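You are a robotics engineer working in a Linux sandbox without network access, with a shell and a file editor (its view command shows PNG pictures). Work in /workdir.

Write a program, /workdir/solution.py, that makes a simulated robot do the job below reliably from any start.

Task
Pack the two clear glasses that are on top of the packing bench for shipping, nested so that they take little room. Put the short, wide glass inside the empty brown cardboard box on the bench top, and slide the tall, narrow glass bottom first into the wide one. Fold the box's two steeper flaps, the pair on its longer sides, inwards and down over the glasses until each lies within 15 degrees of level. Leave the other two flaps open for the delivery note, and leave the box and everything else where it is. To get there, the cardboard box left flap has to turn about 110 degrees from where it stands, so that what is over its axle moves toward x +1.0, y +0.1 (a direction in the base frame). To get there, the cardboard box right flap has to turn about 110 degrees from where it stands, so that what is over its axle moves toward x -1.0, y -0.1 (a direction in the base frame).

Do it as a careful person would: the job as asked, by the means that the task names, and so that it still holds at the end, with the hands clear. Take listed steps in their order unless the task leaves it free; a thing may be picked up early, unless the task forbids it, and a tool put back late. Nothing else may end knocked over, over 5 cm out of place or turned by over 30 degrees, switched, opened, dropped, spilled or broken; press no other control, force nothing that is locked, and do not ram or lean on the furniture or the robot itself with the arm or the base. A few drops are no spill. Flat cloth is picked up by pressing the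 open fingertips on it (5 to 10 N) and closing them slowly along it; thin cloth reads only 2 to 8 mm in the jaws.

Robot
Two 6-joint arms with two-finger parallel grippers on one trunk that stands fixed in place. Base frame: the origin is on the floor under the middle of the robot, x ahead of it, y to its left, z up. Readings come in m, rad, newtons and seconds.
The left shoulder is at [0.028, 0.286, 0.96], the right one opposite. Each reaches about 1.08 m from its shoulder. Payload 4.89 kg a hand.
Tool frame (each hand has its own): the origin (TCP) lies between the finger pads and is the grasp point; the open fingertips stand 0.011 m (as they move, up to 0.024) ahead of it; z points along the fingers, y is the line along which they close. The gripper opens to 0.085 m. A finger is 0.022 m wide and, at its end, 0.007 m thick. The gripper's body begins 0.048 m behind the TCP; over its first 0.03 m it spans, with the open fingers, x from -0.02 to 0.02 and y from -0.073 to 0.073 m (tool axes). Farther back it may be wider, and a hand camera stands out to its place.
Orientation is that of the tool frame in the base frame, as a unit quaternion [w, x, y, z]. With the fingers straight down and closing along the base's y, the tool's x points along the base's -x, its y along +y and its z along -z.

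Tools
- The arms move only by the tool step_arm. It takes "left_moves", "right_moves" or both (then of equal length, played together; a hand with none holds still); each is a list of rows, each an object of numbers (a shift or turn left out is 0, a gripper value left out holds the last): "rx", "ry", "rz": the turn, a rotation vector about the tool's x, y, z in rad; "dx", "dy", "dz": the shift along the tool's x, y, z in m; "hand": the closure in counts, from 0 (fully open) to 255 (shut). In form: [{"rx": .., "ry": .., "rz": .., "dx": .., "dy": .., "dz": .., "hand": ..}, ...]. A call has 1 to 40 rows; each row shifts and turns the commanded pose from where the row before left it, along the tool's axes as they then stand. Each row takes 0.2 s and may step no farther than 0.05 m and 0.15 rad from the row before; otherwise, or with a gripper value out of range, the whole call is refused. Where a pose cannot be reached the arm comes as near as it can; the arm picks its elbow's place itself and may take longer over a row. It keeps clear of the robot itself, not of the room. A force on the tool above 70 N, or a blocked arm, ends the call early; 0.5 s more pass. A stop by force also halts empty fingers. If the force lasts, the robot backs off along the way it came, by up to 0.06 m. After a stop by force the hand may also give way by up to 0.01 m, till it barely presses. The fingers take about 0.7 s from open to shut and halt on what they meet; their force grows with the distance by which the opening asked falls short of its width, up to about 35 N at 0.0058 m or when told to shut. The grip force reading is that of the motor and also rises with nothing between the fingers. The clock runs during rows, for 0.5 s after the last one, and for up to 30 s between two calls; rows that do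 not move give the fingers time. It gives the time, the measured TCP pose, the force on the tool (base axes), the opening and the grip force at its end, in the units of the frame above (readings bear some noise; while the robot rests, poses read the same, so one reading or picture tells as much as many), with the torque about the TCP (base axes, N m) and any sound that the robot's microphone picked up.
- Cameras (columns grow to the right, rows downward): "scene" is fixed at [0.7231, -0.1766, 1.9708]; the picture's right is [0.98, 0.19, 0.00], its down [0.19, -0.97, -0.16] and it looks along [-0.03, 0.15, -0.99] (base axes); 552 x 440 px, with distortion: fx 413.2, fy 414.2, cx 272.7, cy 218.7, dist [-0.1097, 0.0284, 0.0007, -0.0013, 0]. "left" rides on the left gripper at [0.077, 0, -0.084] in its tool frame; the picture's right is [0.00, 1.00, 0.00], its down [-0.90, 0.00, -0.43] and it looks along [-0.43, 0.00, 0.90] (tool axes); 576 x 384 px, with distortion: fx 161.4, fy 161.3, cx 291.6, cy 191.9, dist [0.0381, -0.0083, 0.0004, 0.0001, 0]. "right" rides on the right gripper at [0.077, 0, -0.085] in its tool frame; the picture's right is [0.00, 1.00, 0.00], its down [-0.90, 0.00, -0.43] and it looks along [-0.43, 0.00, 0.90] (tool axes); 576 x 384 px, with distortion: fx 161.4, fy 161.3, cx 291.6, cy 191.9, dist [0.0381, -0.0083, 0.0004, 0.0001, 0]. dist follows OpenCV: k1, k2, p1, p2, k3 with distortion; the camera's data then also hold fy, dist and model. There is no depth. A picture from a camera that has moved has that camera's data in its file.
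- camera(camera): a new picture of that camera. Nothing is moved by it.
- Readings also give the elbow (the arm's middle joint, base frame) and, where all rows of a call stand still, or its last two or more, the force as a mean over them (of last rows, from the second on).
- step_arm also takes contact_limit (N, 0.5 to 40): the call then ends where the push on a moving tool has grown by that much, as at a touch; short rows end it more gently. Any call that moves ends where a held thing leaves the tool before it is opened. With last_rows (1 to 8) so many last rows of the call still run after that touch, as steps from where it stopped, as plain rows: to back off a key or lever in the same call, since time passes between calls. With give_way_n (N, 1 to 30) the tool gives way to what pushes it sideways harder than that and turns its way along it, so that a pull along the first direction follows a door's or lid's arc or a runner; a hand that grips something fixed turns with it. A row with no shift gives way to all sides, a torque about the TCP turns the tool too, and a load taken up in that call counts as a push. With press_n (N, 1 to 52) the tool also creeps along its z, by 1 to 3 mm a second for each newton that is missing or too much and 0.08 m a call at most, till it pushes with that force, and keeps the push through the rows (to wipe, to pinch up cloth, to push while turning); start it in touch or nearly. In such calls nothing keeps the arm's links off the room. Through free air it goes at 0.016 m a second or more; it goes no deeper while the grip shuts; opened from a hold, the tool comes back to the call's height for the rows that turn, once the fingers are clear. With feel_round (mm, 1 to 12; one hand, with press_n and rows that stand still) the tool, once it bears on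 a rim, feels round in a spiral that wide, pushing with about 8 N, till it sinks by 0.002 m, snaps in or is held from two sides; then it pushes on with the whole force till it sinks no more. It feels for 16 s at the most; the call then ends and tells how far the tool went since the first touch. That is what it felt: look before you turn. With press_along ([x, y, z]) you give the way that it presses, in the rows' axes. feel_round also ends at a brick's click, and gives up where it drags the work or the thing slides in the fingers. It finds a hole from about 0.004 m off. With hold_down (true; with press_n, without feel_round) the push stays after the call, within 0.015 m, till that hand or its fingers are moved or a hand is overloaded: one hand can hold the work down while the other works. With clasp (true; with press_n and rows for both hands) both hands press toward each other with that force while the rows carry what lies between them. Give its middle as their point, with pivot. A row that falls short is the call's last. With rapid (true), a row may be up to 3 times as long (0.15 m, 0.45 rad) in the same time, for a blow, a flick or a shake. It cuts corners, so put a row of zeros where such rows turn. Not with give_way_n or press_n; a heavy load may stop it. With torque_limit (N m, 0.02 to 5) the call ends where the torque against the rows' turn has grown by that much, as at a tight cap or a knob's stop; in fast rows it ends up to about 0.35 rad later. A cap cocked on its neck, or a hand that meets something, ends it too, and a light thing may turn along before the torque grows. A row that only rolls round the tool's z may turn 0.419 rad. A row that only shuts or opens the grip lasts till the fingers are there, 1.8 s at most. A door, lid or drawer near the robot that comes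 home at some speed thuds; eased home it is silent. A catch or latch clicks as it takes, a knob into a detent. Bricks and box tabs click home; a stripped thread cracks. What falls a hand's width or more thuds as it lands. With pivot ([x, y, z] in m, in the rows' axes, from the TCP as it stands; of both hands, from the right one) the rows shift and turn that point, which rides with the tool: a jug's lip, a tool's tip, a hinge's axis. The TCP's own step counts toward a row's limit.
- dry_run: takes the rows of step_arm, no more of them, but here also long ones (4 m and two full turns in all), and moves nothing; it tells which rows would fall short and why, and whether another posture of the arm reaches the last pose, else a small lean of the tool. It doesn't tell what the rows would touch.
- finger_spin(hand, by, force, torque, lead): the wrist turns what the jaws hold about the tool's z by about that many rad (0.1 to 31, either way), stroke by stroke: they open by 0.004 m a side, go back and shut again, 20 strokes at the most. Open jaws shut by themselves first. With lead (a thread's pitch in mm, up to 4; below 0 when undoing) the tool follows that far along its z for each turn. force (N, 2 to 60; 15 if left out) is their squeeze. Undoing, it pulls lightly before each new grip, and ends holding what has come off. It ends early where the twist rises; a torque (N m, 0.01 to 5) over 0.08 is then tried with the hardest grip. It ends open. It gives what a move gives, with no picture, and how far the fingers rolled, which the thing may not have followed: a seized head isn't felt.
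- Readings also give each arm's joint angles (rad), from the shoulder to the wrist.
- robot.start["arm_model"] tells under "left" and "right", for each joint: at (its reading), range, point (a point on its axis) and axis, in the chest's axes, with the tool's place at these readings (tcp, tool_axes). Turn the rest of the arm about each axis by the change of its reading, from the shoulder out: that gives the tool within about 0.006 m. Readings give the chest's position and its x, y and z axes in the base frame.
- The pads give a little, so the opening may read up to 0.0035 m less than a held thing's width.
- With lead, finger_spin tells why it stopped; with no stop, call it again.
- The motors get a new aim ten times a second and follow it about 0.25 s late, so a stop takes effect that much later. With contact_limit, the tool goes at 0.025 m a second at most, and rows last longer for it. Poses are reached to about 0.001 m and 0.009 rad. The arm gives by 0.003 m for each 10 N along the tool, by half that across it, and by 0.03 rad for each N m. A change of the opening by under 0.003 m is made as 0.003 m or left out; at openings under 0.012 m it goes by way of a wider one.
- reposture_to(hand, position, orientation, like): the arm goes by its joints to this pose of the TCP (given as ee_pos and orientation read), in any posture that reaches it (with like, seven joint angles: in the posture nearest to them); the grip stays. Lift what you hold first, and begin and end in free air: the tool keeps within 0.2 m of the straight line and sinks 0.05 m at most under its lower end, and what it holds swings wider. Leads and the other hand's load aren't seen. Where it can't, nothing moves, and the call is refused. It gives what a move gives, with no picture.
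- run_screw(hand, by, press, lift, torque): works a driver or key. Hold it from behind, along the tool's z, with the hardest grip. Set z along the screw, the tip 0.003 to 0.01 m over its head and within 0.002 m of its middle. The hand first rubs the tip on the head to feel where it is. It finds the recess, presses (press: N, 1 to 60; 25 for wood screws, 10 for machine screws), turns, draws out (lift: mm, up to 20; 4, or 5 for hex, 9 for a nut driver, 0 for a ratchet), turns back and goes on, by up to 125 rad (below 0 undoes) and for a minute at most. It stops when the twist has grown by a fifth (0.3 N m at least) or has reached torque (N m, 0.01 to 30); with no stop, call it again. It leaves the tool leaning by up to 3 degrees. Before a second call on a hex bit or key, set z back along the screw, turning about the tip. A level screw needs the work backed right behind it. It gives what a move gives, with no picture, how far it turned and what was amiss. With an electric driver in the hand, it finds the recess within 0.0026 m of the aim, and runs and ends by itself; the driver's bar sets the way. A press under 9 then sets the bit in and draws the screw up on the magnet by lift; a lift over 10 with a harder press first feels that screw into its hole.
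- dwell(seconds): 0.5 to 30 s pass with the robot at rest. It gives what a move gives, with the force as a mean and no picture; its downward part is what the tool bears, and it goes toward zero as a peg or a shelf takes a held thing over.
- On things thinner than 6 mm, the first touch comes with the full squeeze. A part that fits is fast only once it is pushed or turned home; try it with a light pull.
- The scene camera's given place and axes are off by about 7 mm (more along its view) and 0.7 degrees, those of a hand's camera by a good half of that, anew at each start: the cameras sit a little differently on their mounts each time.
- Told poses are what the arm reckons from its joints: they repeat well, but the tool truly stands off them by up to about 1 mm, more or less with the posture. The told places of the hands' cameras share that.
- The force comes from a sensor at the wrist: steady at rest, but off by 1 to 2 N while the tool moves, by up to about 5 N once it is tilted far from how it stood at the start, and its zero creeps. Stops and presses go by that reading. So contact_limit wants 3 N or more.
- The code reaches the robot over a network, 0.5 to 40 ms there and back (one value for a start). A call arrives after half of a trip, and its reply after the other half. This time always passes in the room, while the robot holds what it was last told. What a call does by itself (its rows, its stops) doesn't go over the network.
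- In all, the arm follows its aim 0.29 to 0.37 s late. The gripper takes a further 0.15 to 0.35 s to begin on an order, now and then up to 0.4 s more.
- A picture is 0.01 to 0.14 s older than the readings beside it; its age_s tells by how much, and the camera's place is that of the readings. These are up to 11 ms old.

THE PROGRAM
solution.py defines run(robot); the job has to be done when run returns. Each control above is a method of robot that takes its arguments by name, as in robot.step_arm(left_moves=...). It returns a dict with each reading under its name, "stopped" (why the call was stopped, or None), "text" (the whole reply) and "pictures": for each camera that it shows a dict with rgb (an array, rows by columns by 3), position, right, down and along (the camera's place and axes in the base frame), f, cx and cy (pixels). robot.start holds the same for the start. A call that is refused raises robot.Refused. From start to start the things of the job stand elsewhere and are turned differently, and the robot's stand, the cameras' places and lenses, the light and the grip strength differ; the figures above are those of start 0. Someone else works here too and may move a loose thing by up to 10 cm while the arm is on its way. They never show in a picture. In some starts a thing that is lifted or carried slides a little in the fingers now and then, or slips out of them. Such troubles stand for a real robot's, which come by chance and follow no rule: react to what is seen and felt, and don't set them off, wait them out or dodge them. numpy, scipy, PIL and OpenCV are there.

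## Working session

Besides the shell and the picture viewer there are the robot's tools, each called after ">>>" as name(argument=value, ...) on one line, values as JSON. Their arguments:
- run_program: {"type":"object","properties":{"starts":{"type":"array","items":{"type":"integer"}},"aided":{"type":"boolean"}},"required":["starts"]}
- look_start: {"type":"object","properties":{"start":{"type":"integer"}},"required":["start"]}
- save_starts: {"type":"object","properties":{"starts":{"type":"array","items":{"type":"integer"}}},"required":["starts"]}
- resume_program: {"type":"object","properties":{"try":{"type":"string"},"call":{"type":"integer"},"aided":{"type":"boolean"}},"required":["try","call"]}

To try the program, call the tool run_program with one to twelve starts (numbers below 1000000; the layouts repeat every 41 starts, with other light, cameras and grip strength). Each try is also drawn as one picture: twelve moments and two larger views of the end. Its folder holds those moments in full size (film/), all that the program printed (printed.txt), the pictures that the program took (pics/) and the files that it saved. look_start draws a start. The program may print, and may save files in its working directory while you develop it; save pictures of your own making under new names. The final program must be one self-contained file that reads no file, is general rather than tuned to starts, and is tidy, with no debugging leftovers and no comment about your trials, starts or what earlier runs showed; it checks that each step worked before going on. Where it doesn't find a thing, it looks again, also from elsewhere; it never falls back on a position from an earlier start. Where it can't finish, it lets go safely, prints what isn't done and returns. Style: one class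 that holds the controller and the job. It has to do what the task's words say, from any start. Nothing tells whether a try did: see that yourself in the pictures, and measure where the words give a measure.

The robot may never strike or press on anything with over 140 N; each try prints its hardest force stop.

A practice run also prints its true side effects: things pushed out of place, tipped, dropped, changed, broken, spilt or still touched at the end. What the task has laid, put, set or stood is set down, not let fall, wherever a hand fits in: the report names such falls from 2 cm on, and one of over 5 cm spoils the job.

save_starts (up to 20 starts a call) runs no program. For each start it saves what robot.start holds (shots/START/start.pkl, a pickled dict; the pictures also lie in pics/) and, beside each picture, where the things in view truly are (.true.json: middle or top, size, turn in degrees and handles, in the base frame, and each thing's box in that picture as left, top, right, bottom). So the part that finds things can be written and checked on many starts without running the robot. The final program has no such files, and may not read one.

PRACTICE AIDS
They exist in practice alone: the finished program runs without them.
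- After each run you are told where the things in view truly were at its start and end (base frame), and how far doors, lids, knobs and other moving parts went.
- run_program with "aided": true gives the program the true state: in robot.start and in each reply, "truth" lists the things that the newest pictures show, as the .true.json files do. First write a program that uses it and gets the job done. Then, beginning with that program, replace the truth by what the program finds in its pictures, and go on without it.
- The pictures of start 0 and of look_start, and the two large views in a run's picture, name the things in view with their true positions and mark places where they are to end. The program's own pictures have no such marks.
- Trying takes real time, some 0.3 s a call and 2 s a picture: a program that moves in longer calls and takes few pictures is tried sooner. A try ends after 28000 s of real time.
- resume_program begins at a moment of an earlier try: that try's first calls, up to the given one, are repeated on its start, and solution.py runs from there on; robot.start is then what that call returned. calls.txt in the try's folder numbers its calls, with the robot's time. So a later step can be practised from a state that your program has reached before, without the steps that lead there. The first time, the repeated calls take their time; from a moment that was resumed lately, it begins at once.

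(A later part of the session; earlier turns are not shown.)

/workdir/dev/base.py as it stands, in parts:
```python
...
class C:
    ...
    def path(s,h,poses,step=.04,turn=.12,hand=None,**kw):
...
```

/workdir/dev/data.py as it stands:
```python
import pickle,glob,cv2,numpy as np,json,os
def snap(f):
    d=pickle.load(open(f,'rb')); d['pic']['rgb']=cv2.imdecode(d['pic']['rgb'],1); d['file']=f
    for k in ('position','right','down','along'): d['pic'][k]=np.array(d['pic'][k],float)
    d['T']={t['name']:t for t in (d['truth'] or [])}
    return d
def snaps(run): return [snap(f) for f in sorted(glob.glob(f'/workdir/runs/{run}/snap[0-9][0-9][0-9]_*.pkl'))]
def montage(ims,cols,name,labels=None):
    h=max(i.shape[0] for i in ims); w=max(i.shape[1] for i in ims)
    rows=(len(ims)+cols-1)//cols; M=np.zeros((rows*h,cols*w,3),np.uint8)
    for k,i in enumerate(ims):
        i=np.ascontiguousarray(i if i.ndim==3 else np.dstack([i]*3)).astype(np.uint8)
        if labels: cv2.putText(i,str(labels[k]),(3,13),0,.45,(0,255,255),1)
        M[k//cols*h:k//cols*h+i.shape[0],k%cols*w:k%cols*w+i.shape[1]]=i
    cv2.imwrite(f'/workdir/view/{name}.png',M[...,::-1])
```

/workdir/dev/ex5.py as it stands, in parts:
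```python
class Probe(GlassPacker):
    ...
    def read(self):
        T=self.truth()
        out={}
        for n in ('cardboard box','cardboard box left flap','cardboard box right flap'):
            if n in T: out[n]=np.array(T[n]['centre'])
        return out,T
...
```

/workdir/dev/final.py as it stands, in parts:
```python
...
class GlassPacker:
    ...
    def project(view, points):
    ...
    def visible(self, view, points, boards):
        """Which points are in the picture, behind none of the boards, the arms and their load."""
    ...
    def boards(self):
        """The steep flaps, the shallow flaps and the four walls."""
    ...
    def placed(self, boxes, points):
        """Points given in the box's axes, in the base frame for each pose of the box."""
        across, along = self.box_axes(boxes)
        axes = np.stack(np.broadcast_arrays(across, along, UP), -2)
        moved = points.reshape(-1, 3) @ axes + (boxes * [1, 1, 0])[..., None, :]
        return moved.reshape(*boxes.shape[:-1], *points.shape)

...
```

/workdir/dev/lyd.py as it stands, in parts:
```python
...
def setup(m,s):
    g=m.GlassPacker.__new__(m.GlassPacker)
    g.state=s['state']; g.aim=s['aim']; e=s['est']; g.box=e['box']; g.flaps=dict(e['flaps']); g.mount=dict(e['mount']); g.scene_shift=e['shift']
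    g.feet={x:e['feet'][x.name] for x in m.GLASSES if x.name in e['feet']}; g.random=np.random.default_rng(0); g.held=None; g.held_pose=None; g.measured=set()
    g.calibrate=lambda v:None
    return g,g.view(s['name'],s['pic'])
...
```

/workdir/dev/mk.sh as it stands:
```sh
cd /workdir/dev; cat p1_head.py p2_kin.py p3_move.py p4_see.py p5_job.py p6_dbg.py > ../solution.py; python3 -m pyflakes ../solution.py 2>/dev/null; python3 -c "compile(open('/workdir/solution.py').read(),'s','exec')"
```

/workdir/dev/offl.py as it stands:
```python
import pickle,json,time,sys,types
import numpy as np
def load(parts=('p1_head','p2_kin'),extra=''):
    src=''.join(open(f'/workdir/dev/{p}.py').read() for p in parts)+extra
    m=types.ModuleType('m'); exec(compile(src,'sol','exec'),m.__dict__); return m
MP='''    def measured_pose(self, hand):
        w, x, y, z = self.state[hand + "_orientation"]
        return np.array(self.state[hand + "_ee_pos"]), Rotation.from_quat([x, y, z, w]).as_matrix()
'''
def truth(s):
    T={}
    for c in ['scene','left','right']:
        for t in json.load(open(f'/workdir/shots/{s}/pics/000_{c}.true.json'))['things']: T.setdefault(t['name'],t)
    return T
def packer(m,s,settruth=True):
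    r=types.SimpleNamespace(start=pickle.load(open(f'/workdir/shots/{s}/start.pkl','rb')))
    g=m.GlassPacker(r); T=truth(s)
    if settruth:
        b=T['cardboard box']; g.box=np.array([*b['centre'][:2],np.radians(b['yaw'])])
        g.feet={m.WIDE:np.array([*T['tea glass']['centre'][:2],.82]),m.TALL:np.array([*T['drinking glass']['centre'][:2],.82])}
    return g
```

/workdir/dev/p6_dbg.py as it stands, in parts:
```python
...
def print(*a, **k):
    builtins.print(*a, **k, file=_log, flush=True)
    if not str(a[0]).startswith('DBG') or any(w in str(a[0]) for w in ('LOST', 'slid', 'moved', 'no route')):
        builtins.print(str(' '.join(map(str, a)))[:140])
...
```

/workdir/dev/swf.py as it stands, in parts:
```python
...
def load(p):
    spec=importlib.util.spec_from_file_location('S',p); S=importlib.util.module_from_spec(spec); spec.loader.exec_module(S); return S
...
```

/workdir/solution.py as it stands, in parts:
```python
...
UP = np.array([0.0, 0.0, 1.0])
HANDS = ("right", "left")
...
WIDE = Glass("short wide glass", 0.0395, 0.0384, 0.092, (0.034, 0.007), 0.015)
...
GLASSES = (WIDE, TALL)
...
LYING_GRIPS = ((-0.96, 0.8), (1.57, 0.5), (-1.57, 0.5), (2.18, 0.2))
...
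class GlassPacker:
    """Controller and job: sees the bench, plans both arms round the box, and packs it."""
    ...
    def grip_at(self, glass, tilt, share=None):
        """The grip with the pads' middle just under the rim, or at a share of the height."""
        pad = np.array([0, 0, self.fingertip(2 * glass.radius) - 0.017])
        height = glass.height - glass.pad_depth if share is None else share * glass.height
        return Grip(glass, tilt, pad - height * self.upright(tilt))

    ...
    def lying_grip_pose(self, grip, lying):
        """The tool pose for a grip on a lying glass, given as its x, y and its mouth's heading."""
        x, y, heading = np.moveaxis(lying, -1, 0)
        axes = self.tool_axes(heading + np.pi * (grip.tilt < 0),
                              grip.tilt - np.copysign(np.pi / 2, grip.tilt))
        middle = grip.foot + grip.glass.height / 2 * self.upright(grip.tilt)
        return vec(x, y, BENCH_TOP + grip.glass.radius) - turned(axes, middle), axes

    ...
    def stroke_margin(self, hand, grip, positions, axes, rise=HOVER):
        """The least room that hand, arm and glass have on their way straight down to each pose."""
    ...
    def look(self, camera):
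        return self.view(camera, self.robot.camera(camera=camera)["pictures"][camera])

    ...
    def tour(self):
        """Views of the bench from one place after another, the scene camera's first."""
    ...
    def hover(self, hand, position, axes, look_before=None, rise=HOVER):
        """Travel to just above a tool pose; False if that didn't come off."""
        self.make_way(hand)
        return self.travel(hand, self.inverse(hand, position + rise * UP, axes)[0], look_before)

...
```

View /workdir/view/m.png

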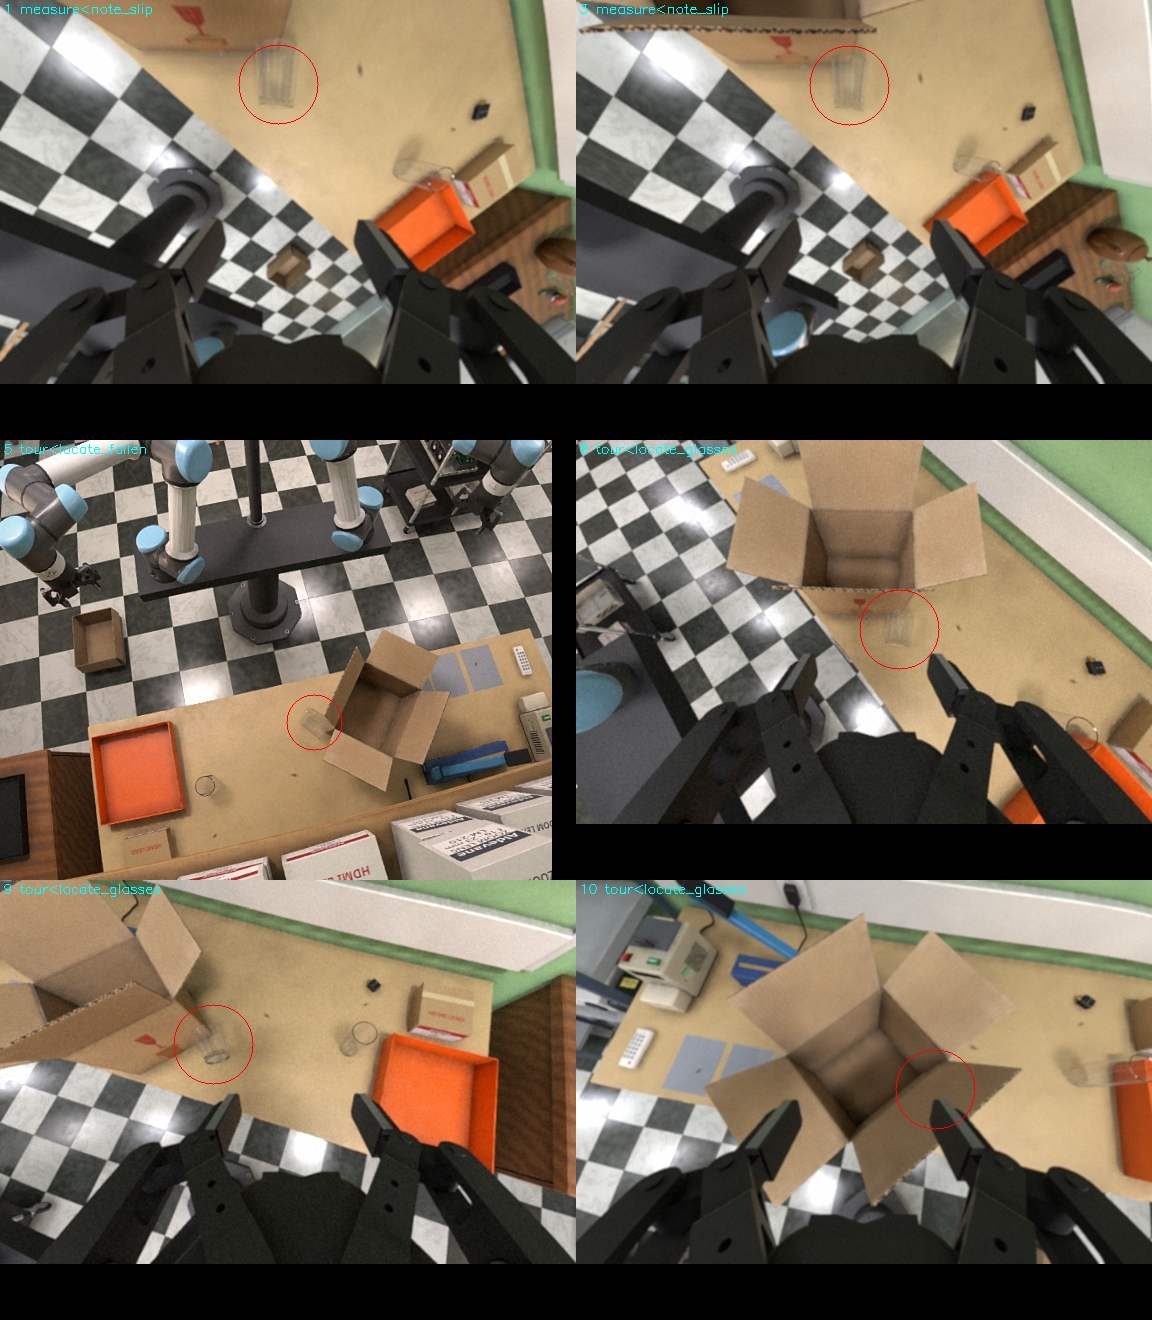

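```bash
cd /workdir/dev; cat > p8_drop.py <<'E'


def arm_drops(robot, g, rng, wanted, times=9):
    """Practice harness: open the fingers somewhere along a carry of the wanted glass."""
    import sys
    real = robot.step_arm
    left = [times]
    def step_arm(**k):
        key = next(x for x in k if x.endswith('_moves')); rows = k[key]
        if (left[0] and g.held is not None and g.held.glass is wanted and sys._getframe(2).f_code.co_name == 'follow'
                and len(rows) >= 6 and not any(f.function in ('rescue', 'lay_down') for f in __import__('inspect').stack())):
            left[0] -= 1
            at = int(rng.integers(0, min(len(rows) - 2, 14)))
            rows = [dict(r) for r in rows[:at + 3]]; rows[at]['hand'] = 0; k[key] = rows
            print('DROP', wanted.name, 'row', at)
        return real(**k)
    robot.step_arm = step_arm
    return left


def true_glass(robot, glass):
    name = 'tea glass' if glass is WIDE else 'drinking glass'
    for c in ('scene', 'right', 'left'):
        for t in robot.camera(camera=c).get('truth') or []:
            if t['name'] == name: return t
E
cat > p9_collect.py <<'E'


class Enough(Exception): pass


def run(robot):
    g = GlassPacker(robot)
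    rng = np.random.default_rng(int(robot.start['pictures']['scene']['rgb'].sum()))
    wanted = GLASSES[int(rng.random() < 0.4)]
    arm_drops(robot, g, rng, wanted)
    def fallen():
        t = true_glass(robot, wanted); print('TRUE', t and (t['centre'], t['yaw'], t.get('tilt')))
        if t and t.get('tilt', 0) < 20: return None
        for view in g.tour(): pass
        if t and t['centre'][2] < 0.87:
            seen = 0
            for turn in (0, np.pi):
                lying = np.array([*t['centre'][:2], np.radians(t['yaw'] + 90) + turn]); out = []
                for shape in LYING_GRIPS:
                    grip = g.grip_at(wanted, *shape); position, axes = g.lying_grip_pose(grip, lying)
                    margin, hand = max((g.stroke_margin(h, grip, position[None], axes)[0], h) for h in HANDS)
                    out.append(round(float(margin) * 1e3))
                    if margin > 0 and seen < 2 + 2 * (turn > 0) and g.hover(hand, position + 0.02 * UP, axes):
                        g.look(hand); seen += 1
                print('GRIPS', out)
        raise Enough
    g.locate_fallen = fallen
    try: g.run()
    except Enough: pass
E
sh mk.sh; cat p8_drop.py p9_collect.py >> ../solution.py; python3 -c "compile(open('/workdir/solution.py').read(),'s','exec')"
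```

```text
(no output)
```

>>> run_program(starts=[1,2,3,4,5,6,7,8,9,10,11,12], aided=true)

```text
start 1: the program ran to its end; ended at 230 s after 116 calls; force stops 0; side effects: glass tipped; picture: runs/034_start1/film.png
truly, at the start (base frame, m): tea glass middle [0.984, -0.326, 0.866], turned 168.0 degrees; cardboard box middle [0.756, 0.173, 0.906], turned -122.0 degrees; drinking glass middle [0.706, -0.302, 0.879], turned 160.0 degrees; cardboard box left flap middle [0.823, 0.282, 1.048], turned to 25.0 degrees (shut -90.0, open 60.0); cardboard box right flap middle [0.689, 0.064, 1.048], turned to 25.0 degrees (shut -90.0, open 60.0); cardboard box front flap middle [0.607, 0.264, 1.027], turned to 60.0 degrees (shut -90.0, open 60.0)
truly, at the end (base frame, m): tea glass middle [0.758, 0.178, 0.872], turned 147.0 degrees; cardboard box middle [0.756, 0.173, 0.906], turned -122.0 degrees; drinking glass middle [0.745, -0.332, 0.852], turned -164.0 degrees; cardboard box left flap middle [0.823, 0.282, 1.048], turned to 25.0 degrees (shut -90.0, open 60.0); cardboard box right flap middle [0.689, 0.064, 1.048], turned to 25.0 degrees (shut -90.0, open 60.0); hire remotes drawer middle [0.768, -0.453, 0.719], slid to 0.0 (shut 0.0, open 0.312); dispatch tray middle [0.81, -0.62, 0.85], turned -90.0 degrees; video adaptor middle [1.146, -0.407, 0.828], turned 147.0 degrees; cardboard box front flap middle [0.607, 0.264, 1.027], turned to 60.0 degrees (shut -90.0, open 60.0)
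truly, parts that move: cardboard box left flap turns from -90 (shut) to 60 (open) degrees: 25 at the start, 25 to 25 on the way, 25 at the end; cardboard box right flap turns from -90 (shut) to 60 (open) degrees: 25 at the start, 25 to 25 on the way, 25 at the end; cardboard box front flap turns from -90 (shut) to 60 (open) degrees: 60 at the start, 60 to 60 on the way, 60 at the end; cardboard box back flap turns from -90 (shut) to 60 (open) degrees: 60 at the start, 60 to 60 on the way, 60 at the end; hire remotes drawer slides from 0 (shut) to 312 (open) mm: 0 at the start, 0 to 0 on the way, 0 at the end; brackets drawer slides from 0 (shut) to 312 (open) mm: 0 at the start, 0 to 0 on the way, 0 at the end; bag sealer arm turns from 36 (shut) to 0 (open) degrees: 36 at the start, 36 to 36 on the way, 36 at the end
DROP tall narrow glass row 3
DBG LOST tall narrow glass [ 0.70867159 -0.20711843  0.98375233]
DBG glass moved tall narrow glass left [ 0.709 -0.207  0.82 ] [ 0.714 -0.243  0.82 ]
DROP tall narrow glass row 2
DBG LOST tall narrow glass [ 0.69640198 -0.18732822  0.99100463]
DBG LOST sight tall narrow glass
TRUE ([0.745, -0.332, 0.852], -164.0, 91)
GRIPS [40, 48, 45, 33]
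GRIPS [33, 45, 48, 40]

start 2: the program ran to its end; ended at 98 s after 44 calls; force stops 0; side effects: none; picture: runs/034_start2/film.png
truly, at the start (base frame, m): tea glass middle [0.984, -0.118, 0.866], turned 13.0 degrees; cardboard box middle [0.803, 0.092, 0.906], turned -115.0 degrees; drinking glass middle [0.816, -0.197, 0.879], turned 152.0 degrees; cardboard box left flap middle [0.858, 0.208, 1.048], turned to 25.0 degrees (shut -90.0, open 60.0); cardboard box right flap middle [0.748, -0.024, 1.048], turned to 25.0 degrees (shut -90.0, open 60.0); cardboard box front flap middle [0.645, 0.167, 1.027], turned to 60.0 degrees (shut -90.0, open 60.0)
truly, at the end (base frame, m): tea glass middle [1.068, -0.086, 0.858], turned -52.0 degrees; cardboard box middle [0.803, 0.092, 0.906], turned -115.0 degrees; drinking glass middle [0.816, -0.197, 0.879], turned 152.0 degrees; cardboard box left flap middle [0.858, 0.208, 1.048], turned to 25.0 degrees (shut -90.0, open 60.0); cardboard box right flap middle [0.748, -0.024, 1.048], turned to 25.0 degrees (shut -90.0, open 60.0); cardboard box front flap middle [0.645, 0.167, 1.027], turned to 60.0 degrees (shut -90.0, open 60.0); antistatic bag middle [0.72, 0.47, 0.82], its own corners [[0.635, 0.535, 0.82], [0.635, 0.405, 0.82], [0.805, 0.405, 0.82], [0.805, 0.535, 0.821]], 100% lying open; antistatic bag middle [0.72, 0.62, 0.82], its own corners [[0.635, 0.685, 0.82], [0.635, 0.555, 0.82], [0.805, 0.555, 0.82], [0.805, 0.685, 0.82]], 100% lying open; bag sealer arm middle [1.04, 0.419, 0.986], turned to 36.0 degrees (shut 36.0, open 0.0); antistatic bag middle [0.72, 0.32, 0.82], its own corners [[0.635, 0.385, 0.82], [0.635, 0.255, 0.82], [0.805, 0.255, 0.82], [0.805, 0.385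, 0.82]], 100% lying open; label printer start button middle [0.96, 0.725, 0.923], slid to -0.0 (shut 0.0, open 0.003)
truly, parts that move: cardboard box left flap turns from -90 (shut) to 60 (open) degrees: 25 at the start, 25 to 25 on the way, 25 at the end; cardboard box right flap turns from -90 (shut) to 60 (open) degrees: 25 at the start, 25 to 25 on the way, 25 at the end; cardboard box front flap turns from -90 (shut) to 60 (open) degrees: 60 at the start, 60 to 60 on the way, 60 at the end; cardboard box back flap turns from -90 (shut) to 60 (open) degrees: 60 at the start, 60 to 60 on the way, 60 at the end; brackets drawer slides from 0 (shut) to 312 (open) mm: 0 at the start, 0 to 0 on the way, 0 at the end; bag sealer arm turns from 36 (shut) to 0 (open) degrees: 36 at the start, 36 to 36 on the way, 36 at the end; label printer start button slides from 0 (shut) to 3 (open) mm: -0 at the start, -0 to -0 on the way, -0 at the end
DROP short wide glass row 2
DBG LOST short wide glass [ 0.94751552 -0.17802176  0.94796556]
DBG LOST sight short wide glass
TRUE ([1.068, -0.086, 0.858], -52.0, 87)
GRIPS [-925, -470, -470, -10]
GRIPS [-9, -469, -469, -924]

start 3: the program ran to its end; ended at 134 s after 54 calls; force stops 0; side effects: none; picture: runs/034_start3/film.png
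truly, at the start (base frame, m): tea glass middle [0.865, -0.167, 0.866], turned -155.0 degrees; cardboard box middle [0.857, 0.125, 0.906], turned 117.0 degrees; drinking glass middle [0.652, -0.321, 0.879], turned 24.0 degrees; cardboard box left flap middle [0.914, 0.011, 1.048], turned to 25.0 degrees (shut -90.0, open 60.0); cardboard box right flap middle [0.8, 0.239, 1.048], turned to 25.0 degrees (shut -90.0, open 60.0); cardboard box back flap middle [0.701, 0.047, 1.027], turned to 60.0 degrees (shut -90.0, open 60.0)
truly, at the end (base frame, m): tea glass middle [0.909, -0.131, 0.858], turned -67.0 degrees; cardboard box middle [0.869, 0.152, 0.906], turned 116.0 degrees; drinking glass middle [0.652, -0.321, 0.879], turned 24.0 degrees; cardboard box left flap middle [0.925, 0.036, 1.047], turned to 25.8 degrees (shut -90.0, open 60.0); cardboard box right flap middle [0.814, 0.267, 1.048], turned to 24.9 degrees (shut -90.0, open 60.0); cardboard box back flap middle [0.712, 0.076, 1.027], turned to 60.0 degrees (shut -90.0, open 60.0); video adaptor middle [1.146, -0.407, 0.828], turned 147.0 degrees; cardboard box front flap middle [1.026, 0.228, 1.027], turned to 60.0 degrees (shut -90.0, open 60.0)
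truly, parts that move: cardboard box left flap turns from -90 (shut) to 60 (open) degrees: 25 at the start, 25 to 25.8 on the way, 25.8 at the end; cardboard box right flap turns from -90 (shut) to 60 (open) degrees: 25 at the start, 24.9 to 25 on the way, 24.9 at the end; cardboard box back flap turns from -90 (shut) to 60 (open) degrees: 60 at the start, 60 to 60 on the way, 60 at the end; cardboard box front flap turns from -90 (shut) to 60 (open) degrees: 60 at the start, 60 to 60 on the way, 60 at the end; hire remotes drawer slides from 0 (shut) to 312 (open) mm: 0 at the start, 0 to 0 on the way, 0 at the end; brackets drawer slides from 0 (shut) to 312 (open) mm: 0 at the start, 0 to 0 on the way, 0 at the end; bag sealer arm turns from 36 (shut) to 0 (open) degrees: 36 at the start, 36 to 36 on the way, 36 at the end
DROP short wide glass row 10
DBG LOST short wide glass [ 0.75452957 -0.07146854  1.14106279]
DBG LOST sight short wide glass
TRUE ([0.909, -0.131, 0.858], -67.0, 87)
GRIPS [-526, 19, 19, 5]
GRIPS [5, 20, 20, -524]

start 4: the program ran to its end; ended at 154 s after 60 calls; force stops 0; side effects: none; picture: runs/034_start4/film.png
truly, at the start (base frame, m): tea glass middle [0.932, -0.13, 0.866], turned -70.0 degrees; cardboard box middle [0.871, 0.108, 0.906], turned -129.0 degrees; drinking glass middle [0.875, -0.285, 0.879], turned 69.0 degrees; cardboard box left flap middle [0.951, 0.207, 1.048], turned to 25.0 degrees (shut -90.0, open 60.0); cardboard box right flap middle [0.791, 0.009, 1.048], turned to 25.0 degrees (shut -90.0, open 60.0)
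truly, at the end (base frame, m): tea glass middle [0.716, -0.117, 0.858], turned -97.0 degrees; cardboard box middle [0.871, 0.108, 0.906], turned -129.0 degrees; drinking glass middle [0.875, -0.285, 0.879], turned 69.0 degrees; cardboard box left flap middle [0.951, 0.207, 1.048], turned to 25.0 degrees (shut -90.0, open 60.0); cardboard box right flap middle [0.791, 0.009, 1.048], turned to 25.0 degrees (shut -90.0, open 60.0); brackets drawer middle [0.768, 0.1, 0.719], slid to 0.0 (shut 0.0, open 0.312); cardboard box back flap middle [1.007, -0.002, 1.027], turned to 60.0 degrees (shut -90.0, open 60.0); cardboard box front flap middle [0.735, 0.218, 1.027], turned to 60.0 degrees (shut -90.0, open 60.0); hire remotes drawer middle [0.768, -0.453, 0.719], slid to 0.0 (shut 0.0, open 0.312)
truly, parts that move: cardboard box left flap turns from -90 (shut) to 60 (open) degrees: 25 at the start, 25 to 25 on the way, 25 at the end; cardboard box right flap turns from -90 (shut) to 60 (open) degrees: 25 at the start, 25 to 25 on the way, 25 at the end; cardboard box back flap turns from -90 (shut) to 60 (open) degrees: 60 at the start, 60 to 60 on the way, 60 at the end; cardboard box front flap turns from -90 (shut) to 60 (open) degrees: 60 at the start, 60 to 60 on the way, 60 at the end; brackets drawer slides from 0 (shut) to 312 (open) mm: 0 at the start, 0 to 0 on the way, 0 at the end; hire remotes drawer slides from 0 (shut) to 312 (open) mm: 0 at the start, 0 to 0 on the way, 0 at the end; bag sealer arm turns from 36 (shut) to 0 (open) degrees: 36 at the start, 36 to 36 on the way, 36 at the end
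DROP short wide glass row 3
DBG LOST short wide glass [ 0.82460064 -0.17761803  0.98049579]
DBG LOST sight short wide glass
TRUE ([0.716, -0.117, 0.858], -97.0, 87)
GRIPS [9, 28, 29, 29]
GRIPS [29, 29, 28, 9]

start 5: the program ran to its end; ended at 135 s after 53 calls; force stops 0; side effects: none; picture: runs/034_start5/film.png
truly, at the start (base frame, m): tea glass middle [0.835, -0.12, 0.866], turned -165.0 degrees; cardboard box middle [0.884, 0.155, 0.906], turned 179.0 degrees; drinking glass middle [0.642, -0.159, 0.879], turned 76.0 degrees; cardboard box left flap middle [1.012, 0.153, 1.048], turned to 25.0 degrees (shut -90.0, open 60.0); cardboard box right flap middle [0.756, 0.157, 1.048], turned to 25.0 degrees (shut -90.0, open 60.0); cardboard box back flap middle [0.881, -0.019, 1.027], turned to 60.0 degrees (shut -90.0, open 60.0)
truly, at the end (base frame, m): tea glass middle [0.944, -0.236, 0.858], turned -117.0 degrees; cardboard box middle [0.884, 0.155, 0.906], turned 179.0 degrees; drinking glass middle [0.642, -0.159, 0.879], turned 76.0 degrees; cardboard box left flap middle [1.012, 0.153, 1.048], turned to 25.0 degrees (shut -90.0, open 60.0); cardboard box right flap middle [0.756, 0.157, 1.048], turned to 25.0 degrees (shut -90.0, open 60.0); cardboard box back flap middle [0.881, -0.019, 1.027], turned to 60.0 degrees (shut -90.0, open 60.0); video adaptor middle [1.146, -0.457, 0.828], turned 147.0 degrees; brackets drawer middle [0.768, 0.05, 0.719], slid to 0.0 (shut 0.0, open 0.312)
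truly, parts that move: cardboard box left flap turns from -90 (shut) to 60 (open) degrees: 25 at the start, 25 to 25 on the way, 25 at the end; cardboard box right flap turns from -90 (shut) to 60 (open) degrees: 25 at the start, 25 to 25 on the way, 25 at the end; cardboard box back flap turns from -90 (shut) to 60 (open) degrees: 60 at the start, 60 to 60 on the way, 60 at the end; cardboard box front flap turns from -90 (shut) to 60 (open) degrees: 60 at the start, 60 to 60 on the way, 60 at the end; brackets drawer slides from 0 (shut) to 312 (open) mm: 0 at the start, 0 to 0 on the way, 0 at the end; hire remotes drawer slides from 0 (shut) to 312 (open) mm: 0 at the start, 0 to 0 on the way, 0 at the end; bag sealer arm turns from 36 (shut) to 0 (open) degrees: 36 at the start, 36 to 36 on the way, 36 at the end; label printer start button slides from 0 (shut) to 3 (open) mm: -0 at the start, -0 to -0 on the way, -0 at the end
DROP short wide glass row 2
DBG LOST short wide glass [ 0.80731378 -0.18769394  0.94848286]
DBG LOST sight short wide glass
TRUE ([0.944, -0.236, 0.858], -117.0, 87)
GRIPS [-444, 1, 1, 24]
GRIPS [24, 2, 2, -443]

start 6: the program ran to its end; ended at 123 s after 53 calls; force stops 0; side effects: none; picture: runs/034_start6/film.png
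truly, at the start (base frame, m): tea glass middle [0.866, -0.389, 0.866], turned 161.0 degrees; cardboard box middle [0.782, 0.046, 0.906], turned -155.0 degrees; drinking glass middle [0.711, -0.233, 0.879], turned -108.0 degrees; cardboard box left flap middle [0.898, 0.099, 1.048], turned to 25.0 degrees (shut -90.0, open 60.0); cardboard box right flap middle [0.666, -0.007, 1.048], turned to 25.0 degrees (shut -90.0, open 60.0); cardboard box front flap middle [0.709, 0.205, 1.027], turned to 60.0 degrees (shut -90.0, open 60.0)
truly, at the end (base frame, m): tea glass middle [0.649, -0.439, 0.857], turned -87.0 degrees; cardboard box middle [0.782, 0.046, 0.906], turned -155.0 degrees; drinking glass middle [0.707, -0.232, 0.879], turned -114.0 degrees; cardboard box left flap middle [0.898, 0.099, 1.048], turned to 25.0 degrees (shut -90.0, open 60.0); cardboard box right flap middle [0.666, -0.007, 1.048], turned to 25.0 degrees (shut -90.0, open 60.0); hire remotes drawer middle [0.768, -0.453, 0.719], slid to 0.0 (shut 0.0, open 0.312); dispatch tray middle [0.81, -0.62, 0.85], turned -90.0 degrees; cardboard box back flap middle [0.855, -0.113, 1.027], turned to 60.0 degrees (shut -90.0, open 60.0)
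truly, parts that move: cardboard box left flap turns from -90 (shut) to 60 (open) degrees: 25 at the start, 25 to 25 on the way, 25 at the end; cardboard box right flap turns from -90 (shut) to 60 (open) degrees: 25 at the start, 25 to 25 on the way, 25 at the end; cardboard box front flap turns from -90 (shut) to 60 (open) degrees: 60 at the start, 60 to 60 on the way, 60 at the end; cardboard box back flap turns from -90 (shut) to 60 (open) degrees: 60 at the start, 60 to 60 on the way, 60 at the end; hire remotes drawer slides from 0 (shut) to 312 (open) mm: 0 at the start, 0 to 0 on the way, 0 at the end; bag sealer arm turns from 36 (shut) to 0 (open) degrees: 36 at the start, 36 to 36 on the way, 36 at the end
DROP short wide glass row 6
DBG LOST short wide glass [ 0.81624447 -0.28506412  1.0806525 ]
DBG LOST sight short wide glass
TRUE ([0.649, -0.439, 0.857], -87.0, 87)
GRIPS [31, 26, 33, 28]
GRIPS [27, 33, 26, 31]

start 7: the program ran to its end; ended at 132 s after 54 calls; force stops 0; side effects: none; picture: runs/034_start7/film.png
truly, at the start (base frame, m): tea glass middle [0.798, -0.309, 0.866], turned -103.0 degrees; cardboard box middle [0.89, 0.026, 0.906], turned -74.0 degrees; drinking glass middle [0.921, -0.351, 0.879], turned 133.0 degrees; cardboard box left flap middle [0.855, 0.149, 1.048], turned to 25.0 degrees (shut -90.0, open 60.0); cardboard box right flap middle [0.925, -0.097, 1.048], turned to 25.0 degrees (shut -90.0, open 60.0)
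truly, at the end (base frame, m): tea glass middle [0.69, -0.396, 0.858], turned 156.0 degrees; cardboard box middle [0.862, 0.015, 0.906], turned -84.0 degrees; drinking glass middle [0.921, -0.351, 0.879], turned 133.0 degrees; cardboard box left flap middle [0.849, 0.143, 1.048], turned to 25.3 degrees (shut -90.0, open 60.0); cardboard box right flap middle [0.874, -0.113, 1.047], turned to 25.9 degrees (shut -90.0, open 60.0); hire remotes drawer middle [0.768, -0.453, 0.719], slid to 0.0 (shut 0.0, open 0.312); dispatch tray middle [0.81, -0.624, 0.85], turned -90.0 degrees; cardboard box front flap middle [0.688, -0.002, 1.027], turned to 60.0 degrees (shut -90.0, open 60.0)
truly, parts that move: cardboard box left flap turns from -90 (shut) to 60 (open) degrees: 25 at the start, 25 to 25.3 on the way, 25.3 at the end; cardboard box right flap turns from -90 (shut) to 60 (open) degrees: 25 at the start, 25 to 25.9 on the way, 25.9 at the end; cardboard box front flap turns from -90 (shut) to 60 (open) degrees: 60 at the start, 60 to 60 on the way, 60 at the end; cardboard box back flap turns from -90 (shut) to 60 (open) degrees: 60 at the start, 60 to 60 on the way, 60 at the end; hire remotes drawer slides from 0 (shut) to 312 (open) mm: 0 at the start, 0 to 0 on the way, 0 at the end; brackets drawer slides from 0 (shut) to 312 (open) mm: 0 at the start, 0 to 0 on the way, 0 at the end; bag sealer arm turns from 36 (shut) to 0 (open) degrees: 36 at the start, 36 to 36 on the way, 36 at the end
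DROP short wide glass row 13
DBG LOST short wide glass [ 0.73714061 -0.11685146  1.13044825]
DBG LOST sight short wide glass
TRUE ([0.69, -0.396, 0.858], 156.0, 87)
GRIPS [36, 36, 35, 27]
GRIPS [27, 35, 36, 36]

start 8: the program ran to its end; ended at 104 s after 48 calls; force stops 0; side effects: none; picture: runs/034_start8/film.png
truly, at the start (base frame, m): tea glass middle [0.944, -0.179, 0.866], turned -2.0 degrees; cardboard box middle [0.857, 0.098, 0.906], turned 43.0 degrees; drinking glass middle [0.716, -0.343, 0.879], turned 141.0 degrees; cardboard box left flap middle [0.764, 0.011, 1.048], turned to 25.0 degrees (shut -90.0, open 60.0); cardboard box right flap middle [0.95, 0.185, 1.048], turned to 25.0 degrees (shut -90.0, open 60.0)
truly, at the end (base frame, m): tea glass middle [0.953, -0.124, 0.858], turned 155.0 degrees; cardboard box middle [0.857, 0.103, 0.906], turned 43.0 degrees; drinking glass middle [0.716, -0.343, 0.879], turned 141.0 degrees; cardboard box left flap middle [0.763, 0.015, 1.048], turned to 25.1 degrees (shut -90.0, open 60.0); cardboard box right flap middle [0.95, 0.19, 1.048], turned to 25.1 degrees (shut -90.0, open 60.0); cardboard box back flap middle [0.738, 0.23, 1.027], turned to 60.0 degrees (shut -90.0, open 60.0); antistatic bag middle [0.77, 0.52, 0.82], its own corners [[0.685, 0.585, 0.82], [0.685, 0.455, 0.82], [0.855, 0.455, 0.82], [0.855, 0.585, 0.821]], 100% lying open; bag sealer arm middle [1.09, 0.469, 0.986], turned to 36.0 degrees (shut 36.0, open 0.0); antistatic bag middle [0.77, 0.37, 0.82], its own corners [[0.685, 0.435, 0.82], [0.685, 0.305, 0.82], [0.855, 0.305, 0.82], [0.855, 0.435, 0.82]], 100% lying open; antistatic bag middle [0.77, 0.67, 0.82], its own corners [[0.685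, 0.735, 0.82], [0.685, 0.605, 0.82], [0.855, 0.605, 0.82], [0.855, 0.735, 0.82]], 100% lying open
truly, parts that move: cardboard box left flap turns from -90 (shut) to 60 (open) degrees: 25 at the start, 25 to 25.1 on the way, 25.1 at the end; cardboard box right flap turns from -90 (shut) to 60 (open) degrees: 25 at the start, 25 to 25.1 on the way, 25.1 at the end; cardboard box front flap turns from -90 (shut) to 60 (open) degrees: 60 at the start, 60 to 60 on the way, 60 at the end; cardboard box back flap turns from -90 (shut) to 60 (open) degrees: 60 at the start, 60 to 60 on the way, 60 at the end; brackets drawer slides from 0 (shut) to 312 (open) mm: 0 at the start, 0 to 0 on the way, 0 at the end; hire remotes drawer slides from 0 (shut) to 312 (open) mm: 0 at the start, 0 to 0 on the way, 0 at the end; bag sealer arm turns from 36 (shut) to 0 (open) degrees: 36 at the start, 36 to 36 on the way, 36 at the end
DROP short wide glass row 4
DBG LOST short wide glass [ 0.82200259 -0.20074891  0.98097567]
DBG LOST sight short wide glass
TRUE ([0.953, -0.124, 0.858], 155.0, 87)
GRIPS [-3, -110, -110, -391]
GRIPS [-391, -111, -111, -3]

start 9: the program ran to its end; ended at 149 s after 67 calls; force stops 0; side effects: tea glass broken; picture: runs/034_start9/film.png
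truly, at the start (base frame, m): tea glass middle [0.833, -0.321, 0.866], turned -72.0 degrees; cardboard box middle [0.822, 0.092, 0.906], turned 13.0 degrees; drinking glass middle [0.709, -0.212, 0.879], turned 124.0 degrees; cardboard box left flap middle [0.697, 0.064, 1.048], turned to 25.0 degrees (shut -90.0, open 60.0); cardboard box right flap middle [0.947, 0.12, 1.048], turned to 25.0 degrees (shut -90.0, open 60.0)
truly, at the end (base frame, m): tea glass middle [77.344, 10.802, -59.954], turned -33.0 degrees; cardboard box middle [0.822, 0.092, 0.906], turned 13.0 degrees; drinking glass middle [0.709, -0.212, 0.879], turned 124.0 degrees; cardboard box left flap middle [0.697, 0.064, 1.048], turned to 25.0 degrees (shut -90.0, open 60.0); cardboard box right flap middle [0.947, 0.12, 1.048], turned to 25.0 degrees (shut -90.0, open 60.0)
truly, parts that move: cardboard box left flap turns from -90 (shut) to 60 (open) degrees: 25 at the start, 25 to 25 on the way, 25 at the end; cardboard box right flap turns from -90 (shut) to 60 (open) degrees: 25 at the start, 25 to 25 on the way, 25 at the end; cardboard box front flap turns from -90 (shut) to 60 (open) degrees: 60 at the start, 60 to 60 on the way, 60 at the end; cardboard box back flap turns from -90 (shut) to 60 (open) degrees: 60 at the start, 60 to 60 on the way, 60 at the end; hire remotes drawer slides from 0 (shut) to 312 (open) mm: 0 at the start, 0 to 0 on the way, 0 at the end; brackets drawer slides from 0 (shut) to 312 (open) mm: 0 at the start, 0 to 0 on the way, 0 at the end; bag sealer arm turns from 36 (shut) to 0 (open) degrees: 36 at the start, 36 to 36 on the way, 36 at the end
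DROP short wide glass row 3
DBG LOST short wide glass [ 0.77711342 -0.34834881  0.95512676]
DBG glass moved short wide glass right [ 0.777 -0.348  0.82 ] [ 0.701 -0.363  0.82 ]
DROP short wide glass row 11
DBG LOST short wide glass [ 0.52156319 -0.11749412  1.10165457]
DBG LOST sight short wide glass
TRUE ([77.344, 10.802, -59.954], -33.0, 8)
Stopped because a glass can't be seen standing anywhere. Not done: packing the glasses, folding the near flap, folding the far flap, moving

start 10: the program ran to its end; ended at 153 s after 72 calls; force stops 0; side effects: glass broken; picture: runs/034_start10/film.png
truly, at the start (base frame, m): tea glass middle [0.721, -0.391, 0.866], turned -75.0 degrees; cardboard box middle [0.775, 0.163, 0.906], turned 116.0 degrees; drinking glass middle [0.9, -0.201, 0.879], turned 24.0 degrees; cardboard box left flap middle [0.831, 0.048, 1.048], turned to 25.0 degrees (shut -90.0, open 60.0); cardboard box right flap middle [0.719, 0.278, 1.048], turned to 25.0 degrees (shut -90.0, open 60.0); cardboard box back flap middle [0.619, 0.086, 1.027], turned to 60.0 degrees (shut -90.0, open 60.0)
truly, at the end (base frame, m): tea glass middle [0.728, 0.181, 0.872], turned -1.0 degrees; cardboard box middle [0.775, 0.163, 0.906], turned 116.0 degrees; drinking glass middle [-2.657, 10.849, -59.941], turned 34.0 degrees; cardboard box left flap middle [0.83, 0.051, 1.049], turned to 22.2 degrees (shut -90.0, open 60.0); cardboard box right flap middle [0.719, 0.278, 1.048], turned to 25.0 degrees (shut -90.0, open 60.0)
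truly, parts that move: cardboard box left flap turns from -90 (shut) to 60 (open) degrees: 25 at the start, 22.2 to 25 on the way, 22.2 at the end; cardboard box right flap turns from -90 (shut) to 60 (open) degrees: 25 at the start, 25 to 25 on the way, 25 at the end; cardboard box back flap turns from -90 (shut) to 60 (open) degrees: 60 at the start, 60 to 60 on the way, 60 at the end; cardboard box front flap turns from -90 (shut) to 60 (open) degrees: 60 at the start, 60 to 60 on the way, 60 at the end; hire remotes drawer slides from 0 (shut) to 312 (open) mm: 0 at the start, 0 to 0 on the way, 0 at the end; brackets drawer slides from 0 (shut) to 312 (open) mm: 0 at the start, 0 to 0 on the way, 0 at the end; bag sealer arm turns from 36 (shut) to 0 (open) degrees: 36 at the start, 36 to 36 on the way, 36 at the end
DBG slid short wide glass [ 1.6 -4.  -2.8]
DROP tall narrow glass row 13
DBG LOST tall narrow glass [0.75068839 0.01035087 1.15666291]
DBG LOST sight tall narrow glass
TRUE ([-2.657, 10.849, -59.941], 34.0, 7)
Stopped because a glass can't be seen standing anywhere. Not done: packing the glasses, folding the near flap, folding the far flap, moving

start 11: the program ran to its end; ended at 123 s after 53 calls; force stops 0; side effects: none; picture: runs/034_start11/film.png
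truly, at the start (base frame, m): tea glass middle [0.937, -0.337, 0.866], turned 127.0 degrees; cardboard box middle [0.855, 0.065, 0.906], turned -74.0 degrees; drinking glass middle [0.714, -0.347, 0.879], turned -103.0 degrees; cardboard box left flap middle [0.82, 0.188, 1.048], turned to 25.0 degrees (shut -90.0, open 60.0); cardboard box right flap middle [0.89, -0.058, 1.048], turned to 25.0 degrees (shut -90.0, open 60.0); cardboard box front flap middle [0.687, 0.017, 1.027], turned to 60.0 degrees (shut -90.0, open 60.0)
truly, at the end (base frame, m): tea glass middle [0.794, -0.296, 0.857], turned 78.0 degrees; cardboard box middle [0.855, 0.065, 0.906], turned -74.0 degrees; drinking glass middle [0.714, -0.347, 0.879], turned -103.0 degrees; cardboard box left flap middle [0.82, 0.188, 1.048], turned to 25.0 degrees (shut -90.0, open 60.0); cardboard box right flap middle [0.89, -0.058, 1.048], turned to 25.0 degrees (shut -90.0, open 60.0); dispatch tray middle [0.81, -0.62, 0.85], turned -90.0 degrees; cardboard box front flap middle [0.687, 0.017, 1.027], turned to 60.0 degrees (shut -90.0, open 60.0); video adaptor middle [1.146, -0.407, 0.828], turned 147.0 degrees; boxed hdmi lead middle [1.09, -0.62, 0.845], turned -88.0 degrees
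truly, parts that move: cardboard box left flap turns from -90 (shut) to 60 (open) degrees: 25 at the start, 25 to 25 on the way, 25 at the end; cardboard box right flap turns from -90 (shut) to 60 (open) degrees: 25 at the start, 25 to 25 on the way, 25 at the end; cardboard box front flap turns from -90 (shut) to 60 (open) degrees: 60 at the start, 60 to 60 on the way, 60 at the end; cardboard box back flap turns from -90 (shut) to 60 (open) degrees: 60 at the start, 60 to 60 on the way, 60 at the end; hire remotes drawer slides from 0 (shut) to 312 (open) mm: 0 at the start, 0 to 0 on the way, 0 at the end; bag sealer arm turns from 36 (shut) to 0 (open) degrees: 36 at the start, 36 to 36 on the way, 36 at the end
DROP short wide glass row 5
DBG LOST short wide glass [ 0.89883332 -0.33206322  0.942996  ]
DBG LOST sight short wide glass
TRUE ([0.794, -0.296, 0.857], 78.0, 87)
GRIPS [-17, 3, 3, -48]
GRIPS [-49, 3, 3, -17]

start 12: the program ran to its end; ended at 179 s after 78 calls; force stops 0; side effects: glass tipped; picture: runs/034_start12/film.png
truly, at the start (base frame, m): tea glass middle [0.951, -0.29, 0.866], turned 85.0 degrees; cardboard box middle [0.775, 0.139, 0.906], turned 136.0 degrees; drinking glass middle [0.667, -0.303, 0.879], turned -69.0 degrees; cardboard box left flap middle [0.867, 0.051, 1.048], turned to 25.0 degrees (shut -90.0, open 60.0); cardboard box right flap middle [0.683, 0.227, 1.048], turned to 25.0 degrees (shut -90.0, open 60.0); cardboard box back flap middle [0.655, 0.013, 1.027], turned to 60.0 degrees (shut -90.0, open 60.0)
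truly, at the end (base frame, m): tea glass middle [0.748, 0.136, 0.872], turned 59.0 degrees; cardboard box middle [0.775, 0.139, 0.906], turned 136.0 degrees; drinking glass middle [0.77, -0.36, 0.852], turned -143.0 degrees; cardboard box left flap middle [0.867, 0.051, 1.048], turned to 25.0 degrees (shut -90.0, open 60.0); cardboard box right flap middle [0.683, 0.227, 1.048], turned to 25.0 degrees (shut -90.0, open 60.0); hire remotes drawer middle [0.768, -0.403, 0.719], slid to 0.0 (shut 0.0, open 0.312); dispatch tray middle [0.81, -0.57, 0.85], turned -90.0 degrees; video adaptor middle [1.146, -0.357, 0.828], turned 147.0 degrees; boxed hdmi lead middle [1.09, -0.57, 0.845], turned -88.0 degrees; cardboard box back flap middle [0.655, 0.013, 1.027], turned to 60.0 degrees (shut -90.0, open 60.0)
truly, parts that move: cardboard box left flap turns from -90 (shut) to 60 (open) degrees: 25 at the start, 25 to 25 on the way, 25 at the end; cardboard box right flap turns from -90 (shut) to 60 (open) degrees: 25 at the start, 25 to 25 on the way, 25 at the end; cardboard box back flap turns from -90 (shut) to 60 (open) degrees: 60 at the start, 60 to 60 on the way, 60 at the end; hire remotes drawer slides from 0 (shut) to 312 (open) mm: 0 at the start, 0 to 0 on the way, 0 at the end; cardboard box front flap turns from -90 (shut) to 60 (open) degrees: 60 at the start, 60 to 60 on the way, 60 at the end; brackets drawer slides from 0 (shut) to 312 (open) mm: 0 at the start, 0 to 0 on the way, 0 at the end; bag sealer arm turns from 36 (shut) to 0 (open) degrees: 36 at the start, 36 to 36 on the way, 36 at the end
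DBG slid short wide glass [ 0.7 -1.4  0.5]
DROP tall narrow glass row 4
DBG LOST tall narrow glass [ 0.67372003 -0.21788738  1.04051432]
DBG LOST sight tall narrow glass
TRUE ([0.77, -0.36, 0.852], -143.0, 91)
GRIPS [42, 39, 40, 30]
GRIPS [30, 40, 39, 42]
```

```bash
cd /workdir; cp dev/final.py solution.py
```

```text
(no output)
```

```bash
cd /workdir/dev; cat > ld2.py <<'E'
from lyd import *
def cases():
    C=[]
    for r in sorted(glob.glob('/workdir/runs/034_*'),key=lambda r:int(r.split('start')[1]))+['/workdir/runs/032_start217','/workdir/runs/033_start218']:
        S=snaps(os.path.basename(r))
        k=[i for i,s in enumerate(S) if 'note_slip' in s['tag']]
        if not k: continue
        k0=k[-1]
        while k0-1 in k: k0-=1
        V=S[k0:]; t=None
        for s in V:
            for name in ('tea glass','drinking glass'):
                x=s['T'].get(name)
                if x and x.get('tilt',0)>60 and x['centre'][2]>.8: t=x
        if t is None: continue
        first=[s for s in S[:k0] if 'locate_glasses' in s['tag'] and s['name']=='scene']
        C.append(dict(run=os.path.basename(r),V=V,name=t['name'],pose=np.r_[t['centre'][:2],np.radians(t['yaw']+90)],first=first[0] if first else None))
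    return C
if __name__=='__main__':
    m=load(('p1_head','p2_kin','p3_move','p4_see'))
    ims=[];labs=[]
    for c in cases():
        print(c['run'],c['name'],c['pose'].round(3),''.join(s['name'][0]+s['tag'][0]+' ' for s in c['V']),[s['T'].get(c['name'],{}).get('centre') for s in c['V'][:3]])
        best=None
        for s in c['V']:
            if s['name']=='scene': continue
            g,v=setup(m,s); P=np.r_[c['pose'][:2],.856]
            if g.visible(v,P[None],g.placed(g.box,g.boards()))[0]:
                d=np.linalg.norm(P-v.position)
                if best is None or d<best[0]: best=(d,s,g,v)
        d,s,g,v=best; x,y=g.project(v,P); x,y=int(x),int(y); im=s['pic']['rgb'].copy()
        a,b=g.project(v,P+.085*np.array([np.cos(c['pose'][2]),np.sin(c['pose'][2]),0])); cv2.circle(im,(int(a),int(b)),3,(255,0,0),-1)
        R=int(161*.11/d); im=cv2.copyMakeBorder(im,R,R,R,R,0)[y:y+2*R,x:x+2*R]
        ims.append(cv2.resize(im,(250,250),interpolation=cv2.INTER_CUBIC)); labs.append(c['run'][4:]+f' {d:.2f}')
    montage(ims,4,'m',labs)
E
python3 ld2.py
```

```text
034_start1 drinking glass [ 0.745 -0.332 -1.292] lm lm lm sm st rt rt rt lt lt lt rf rf rf rf  [[0.745, -0.332, 0.852], [0.745, -0.332, 0.852], [0.745, -0.332, 0.852]]
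034_start2 tea glass [ 1.068 -0.086  0.663] rm rm rm sm st rt rt rt lt lt lt  [[1.068, -0.086, 0.858], [1.068, -0.086, 0.858], [1.068, -0.086, 0.858]]
034_start3 tea glass [ 0.909 -0.131  0.401] rm rm rm sm st rt rt rt lt lt lt rf rf rf rf  [[0.909, -0.131, 0.858], [0.909, -0.131, 0.858], [0.909, -0.131, 0.858]]
034_start4 tea glass [ 0.716 -0.117 -0.122] rm rm rm sm st rt rt rt lt lt lt rf rf lf rf  [[0.716, -0.117, 0.858], [0.716, -0.117, 0.858], [0.716, -0.117, 0.858]]
034_start5 tea glass [ 0.944 -0.236 -0.471] rm rm rm sm st rt rt lt lt lt rf rf rf rf  [[0.944, -0.236, 0.858], [0.944, -0.236, 0.858], [0.944, -0.236, 0.858]]
034_start6 tea glass [ 0.649 -0.439  0.052] rm rm rm sm st rt rt rt lt lt lt rf rf rf rf  [[0.649, -0.439, 0.857], [0.649, -0.439, 0.857], [0.649, -0.439, 0.857]]
034_start7 tea glass [ 0.69  -0.396  4.294] rm rm rm sm st rt rt rt lt lt lt rf rf rf rf  [[0.692, -0.396, 0.858], [0.69, -0.396, 0.858], [0.69, -0.396, 0.858]]
034_start8 tea glass [ 0.953 -0.124  4.276] rm rm rm sm st rt rt rt lt lt lt  [[0.953, -0.124, 0.858], [0.953, -0.124, 0.858], [0.953, -0.124, 0.858]]
034_start11 tea glass [ 0.794 -0.296  2.932] rm rm rm sm st rt rt rt lt lt lt rf rf rf rf  [[0.794, -0.296, 0.857], [0.794, -0.296, 0.857], [0.794, -0.296, 0.857]]
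034_start12 drinking glass [ 0.77  -0.36  -0.925] lm lm lm sm st rt rt rt lt lt lt rf rf rf rf  [[0.77, -0.36, 0.852], [0.77, -0.36, 0.852], [0.77, -0.36, 0.852]]
032_start217 tea glass [ 0.966 -0.358  2.077] rm rm rm sm st rr rr st rt rt rt lt lt lt  [[0.966, -0.358, 0.858], [0.966, -0.358, 0.858], [0.966, -0.358, 0.858]]
033_start218 tea glass [0.825 0.019 3.944] lm lm lm sm st lr st rt rt lt lt lt  [[0.825, 0.019, 0.857], [0.825, 0.019, 0.857], [0.825, 0.019, 0.857]]
```

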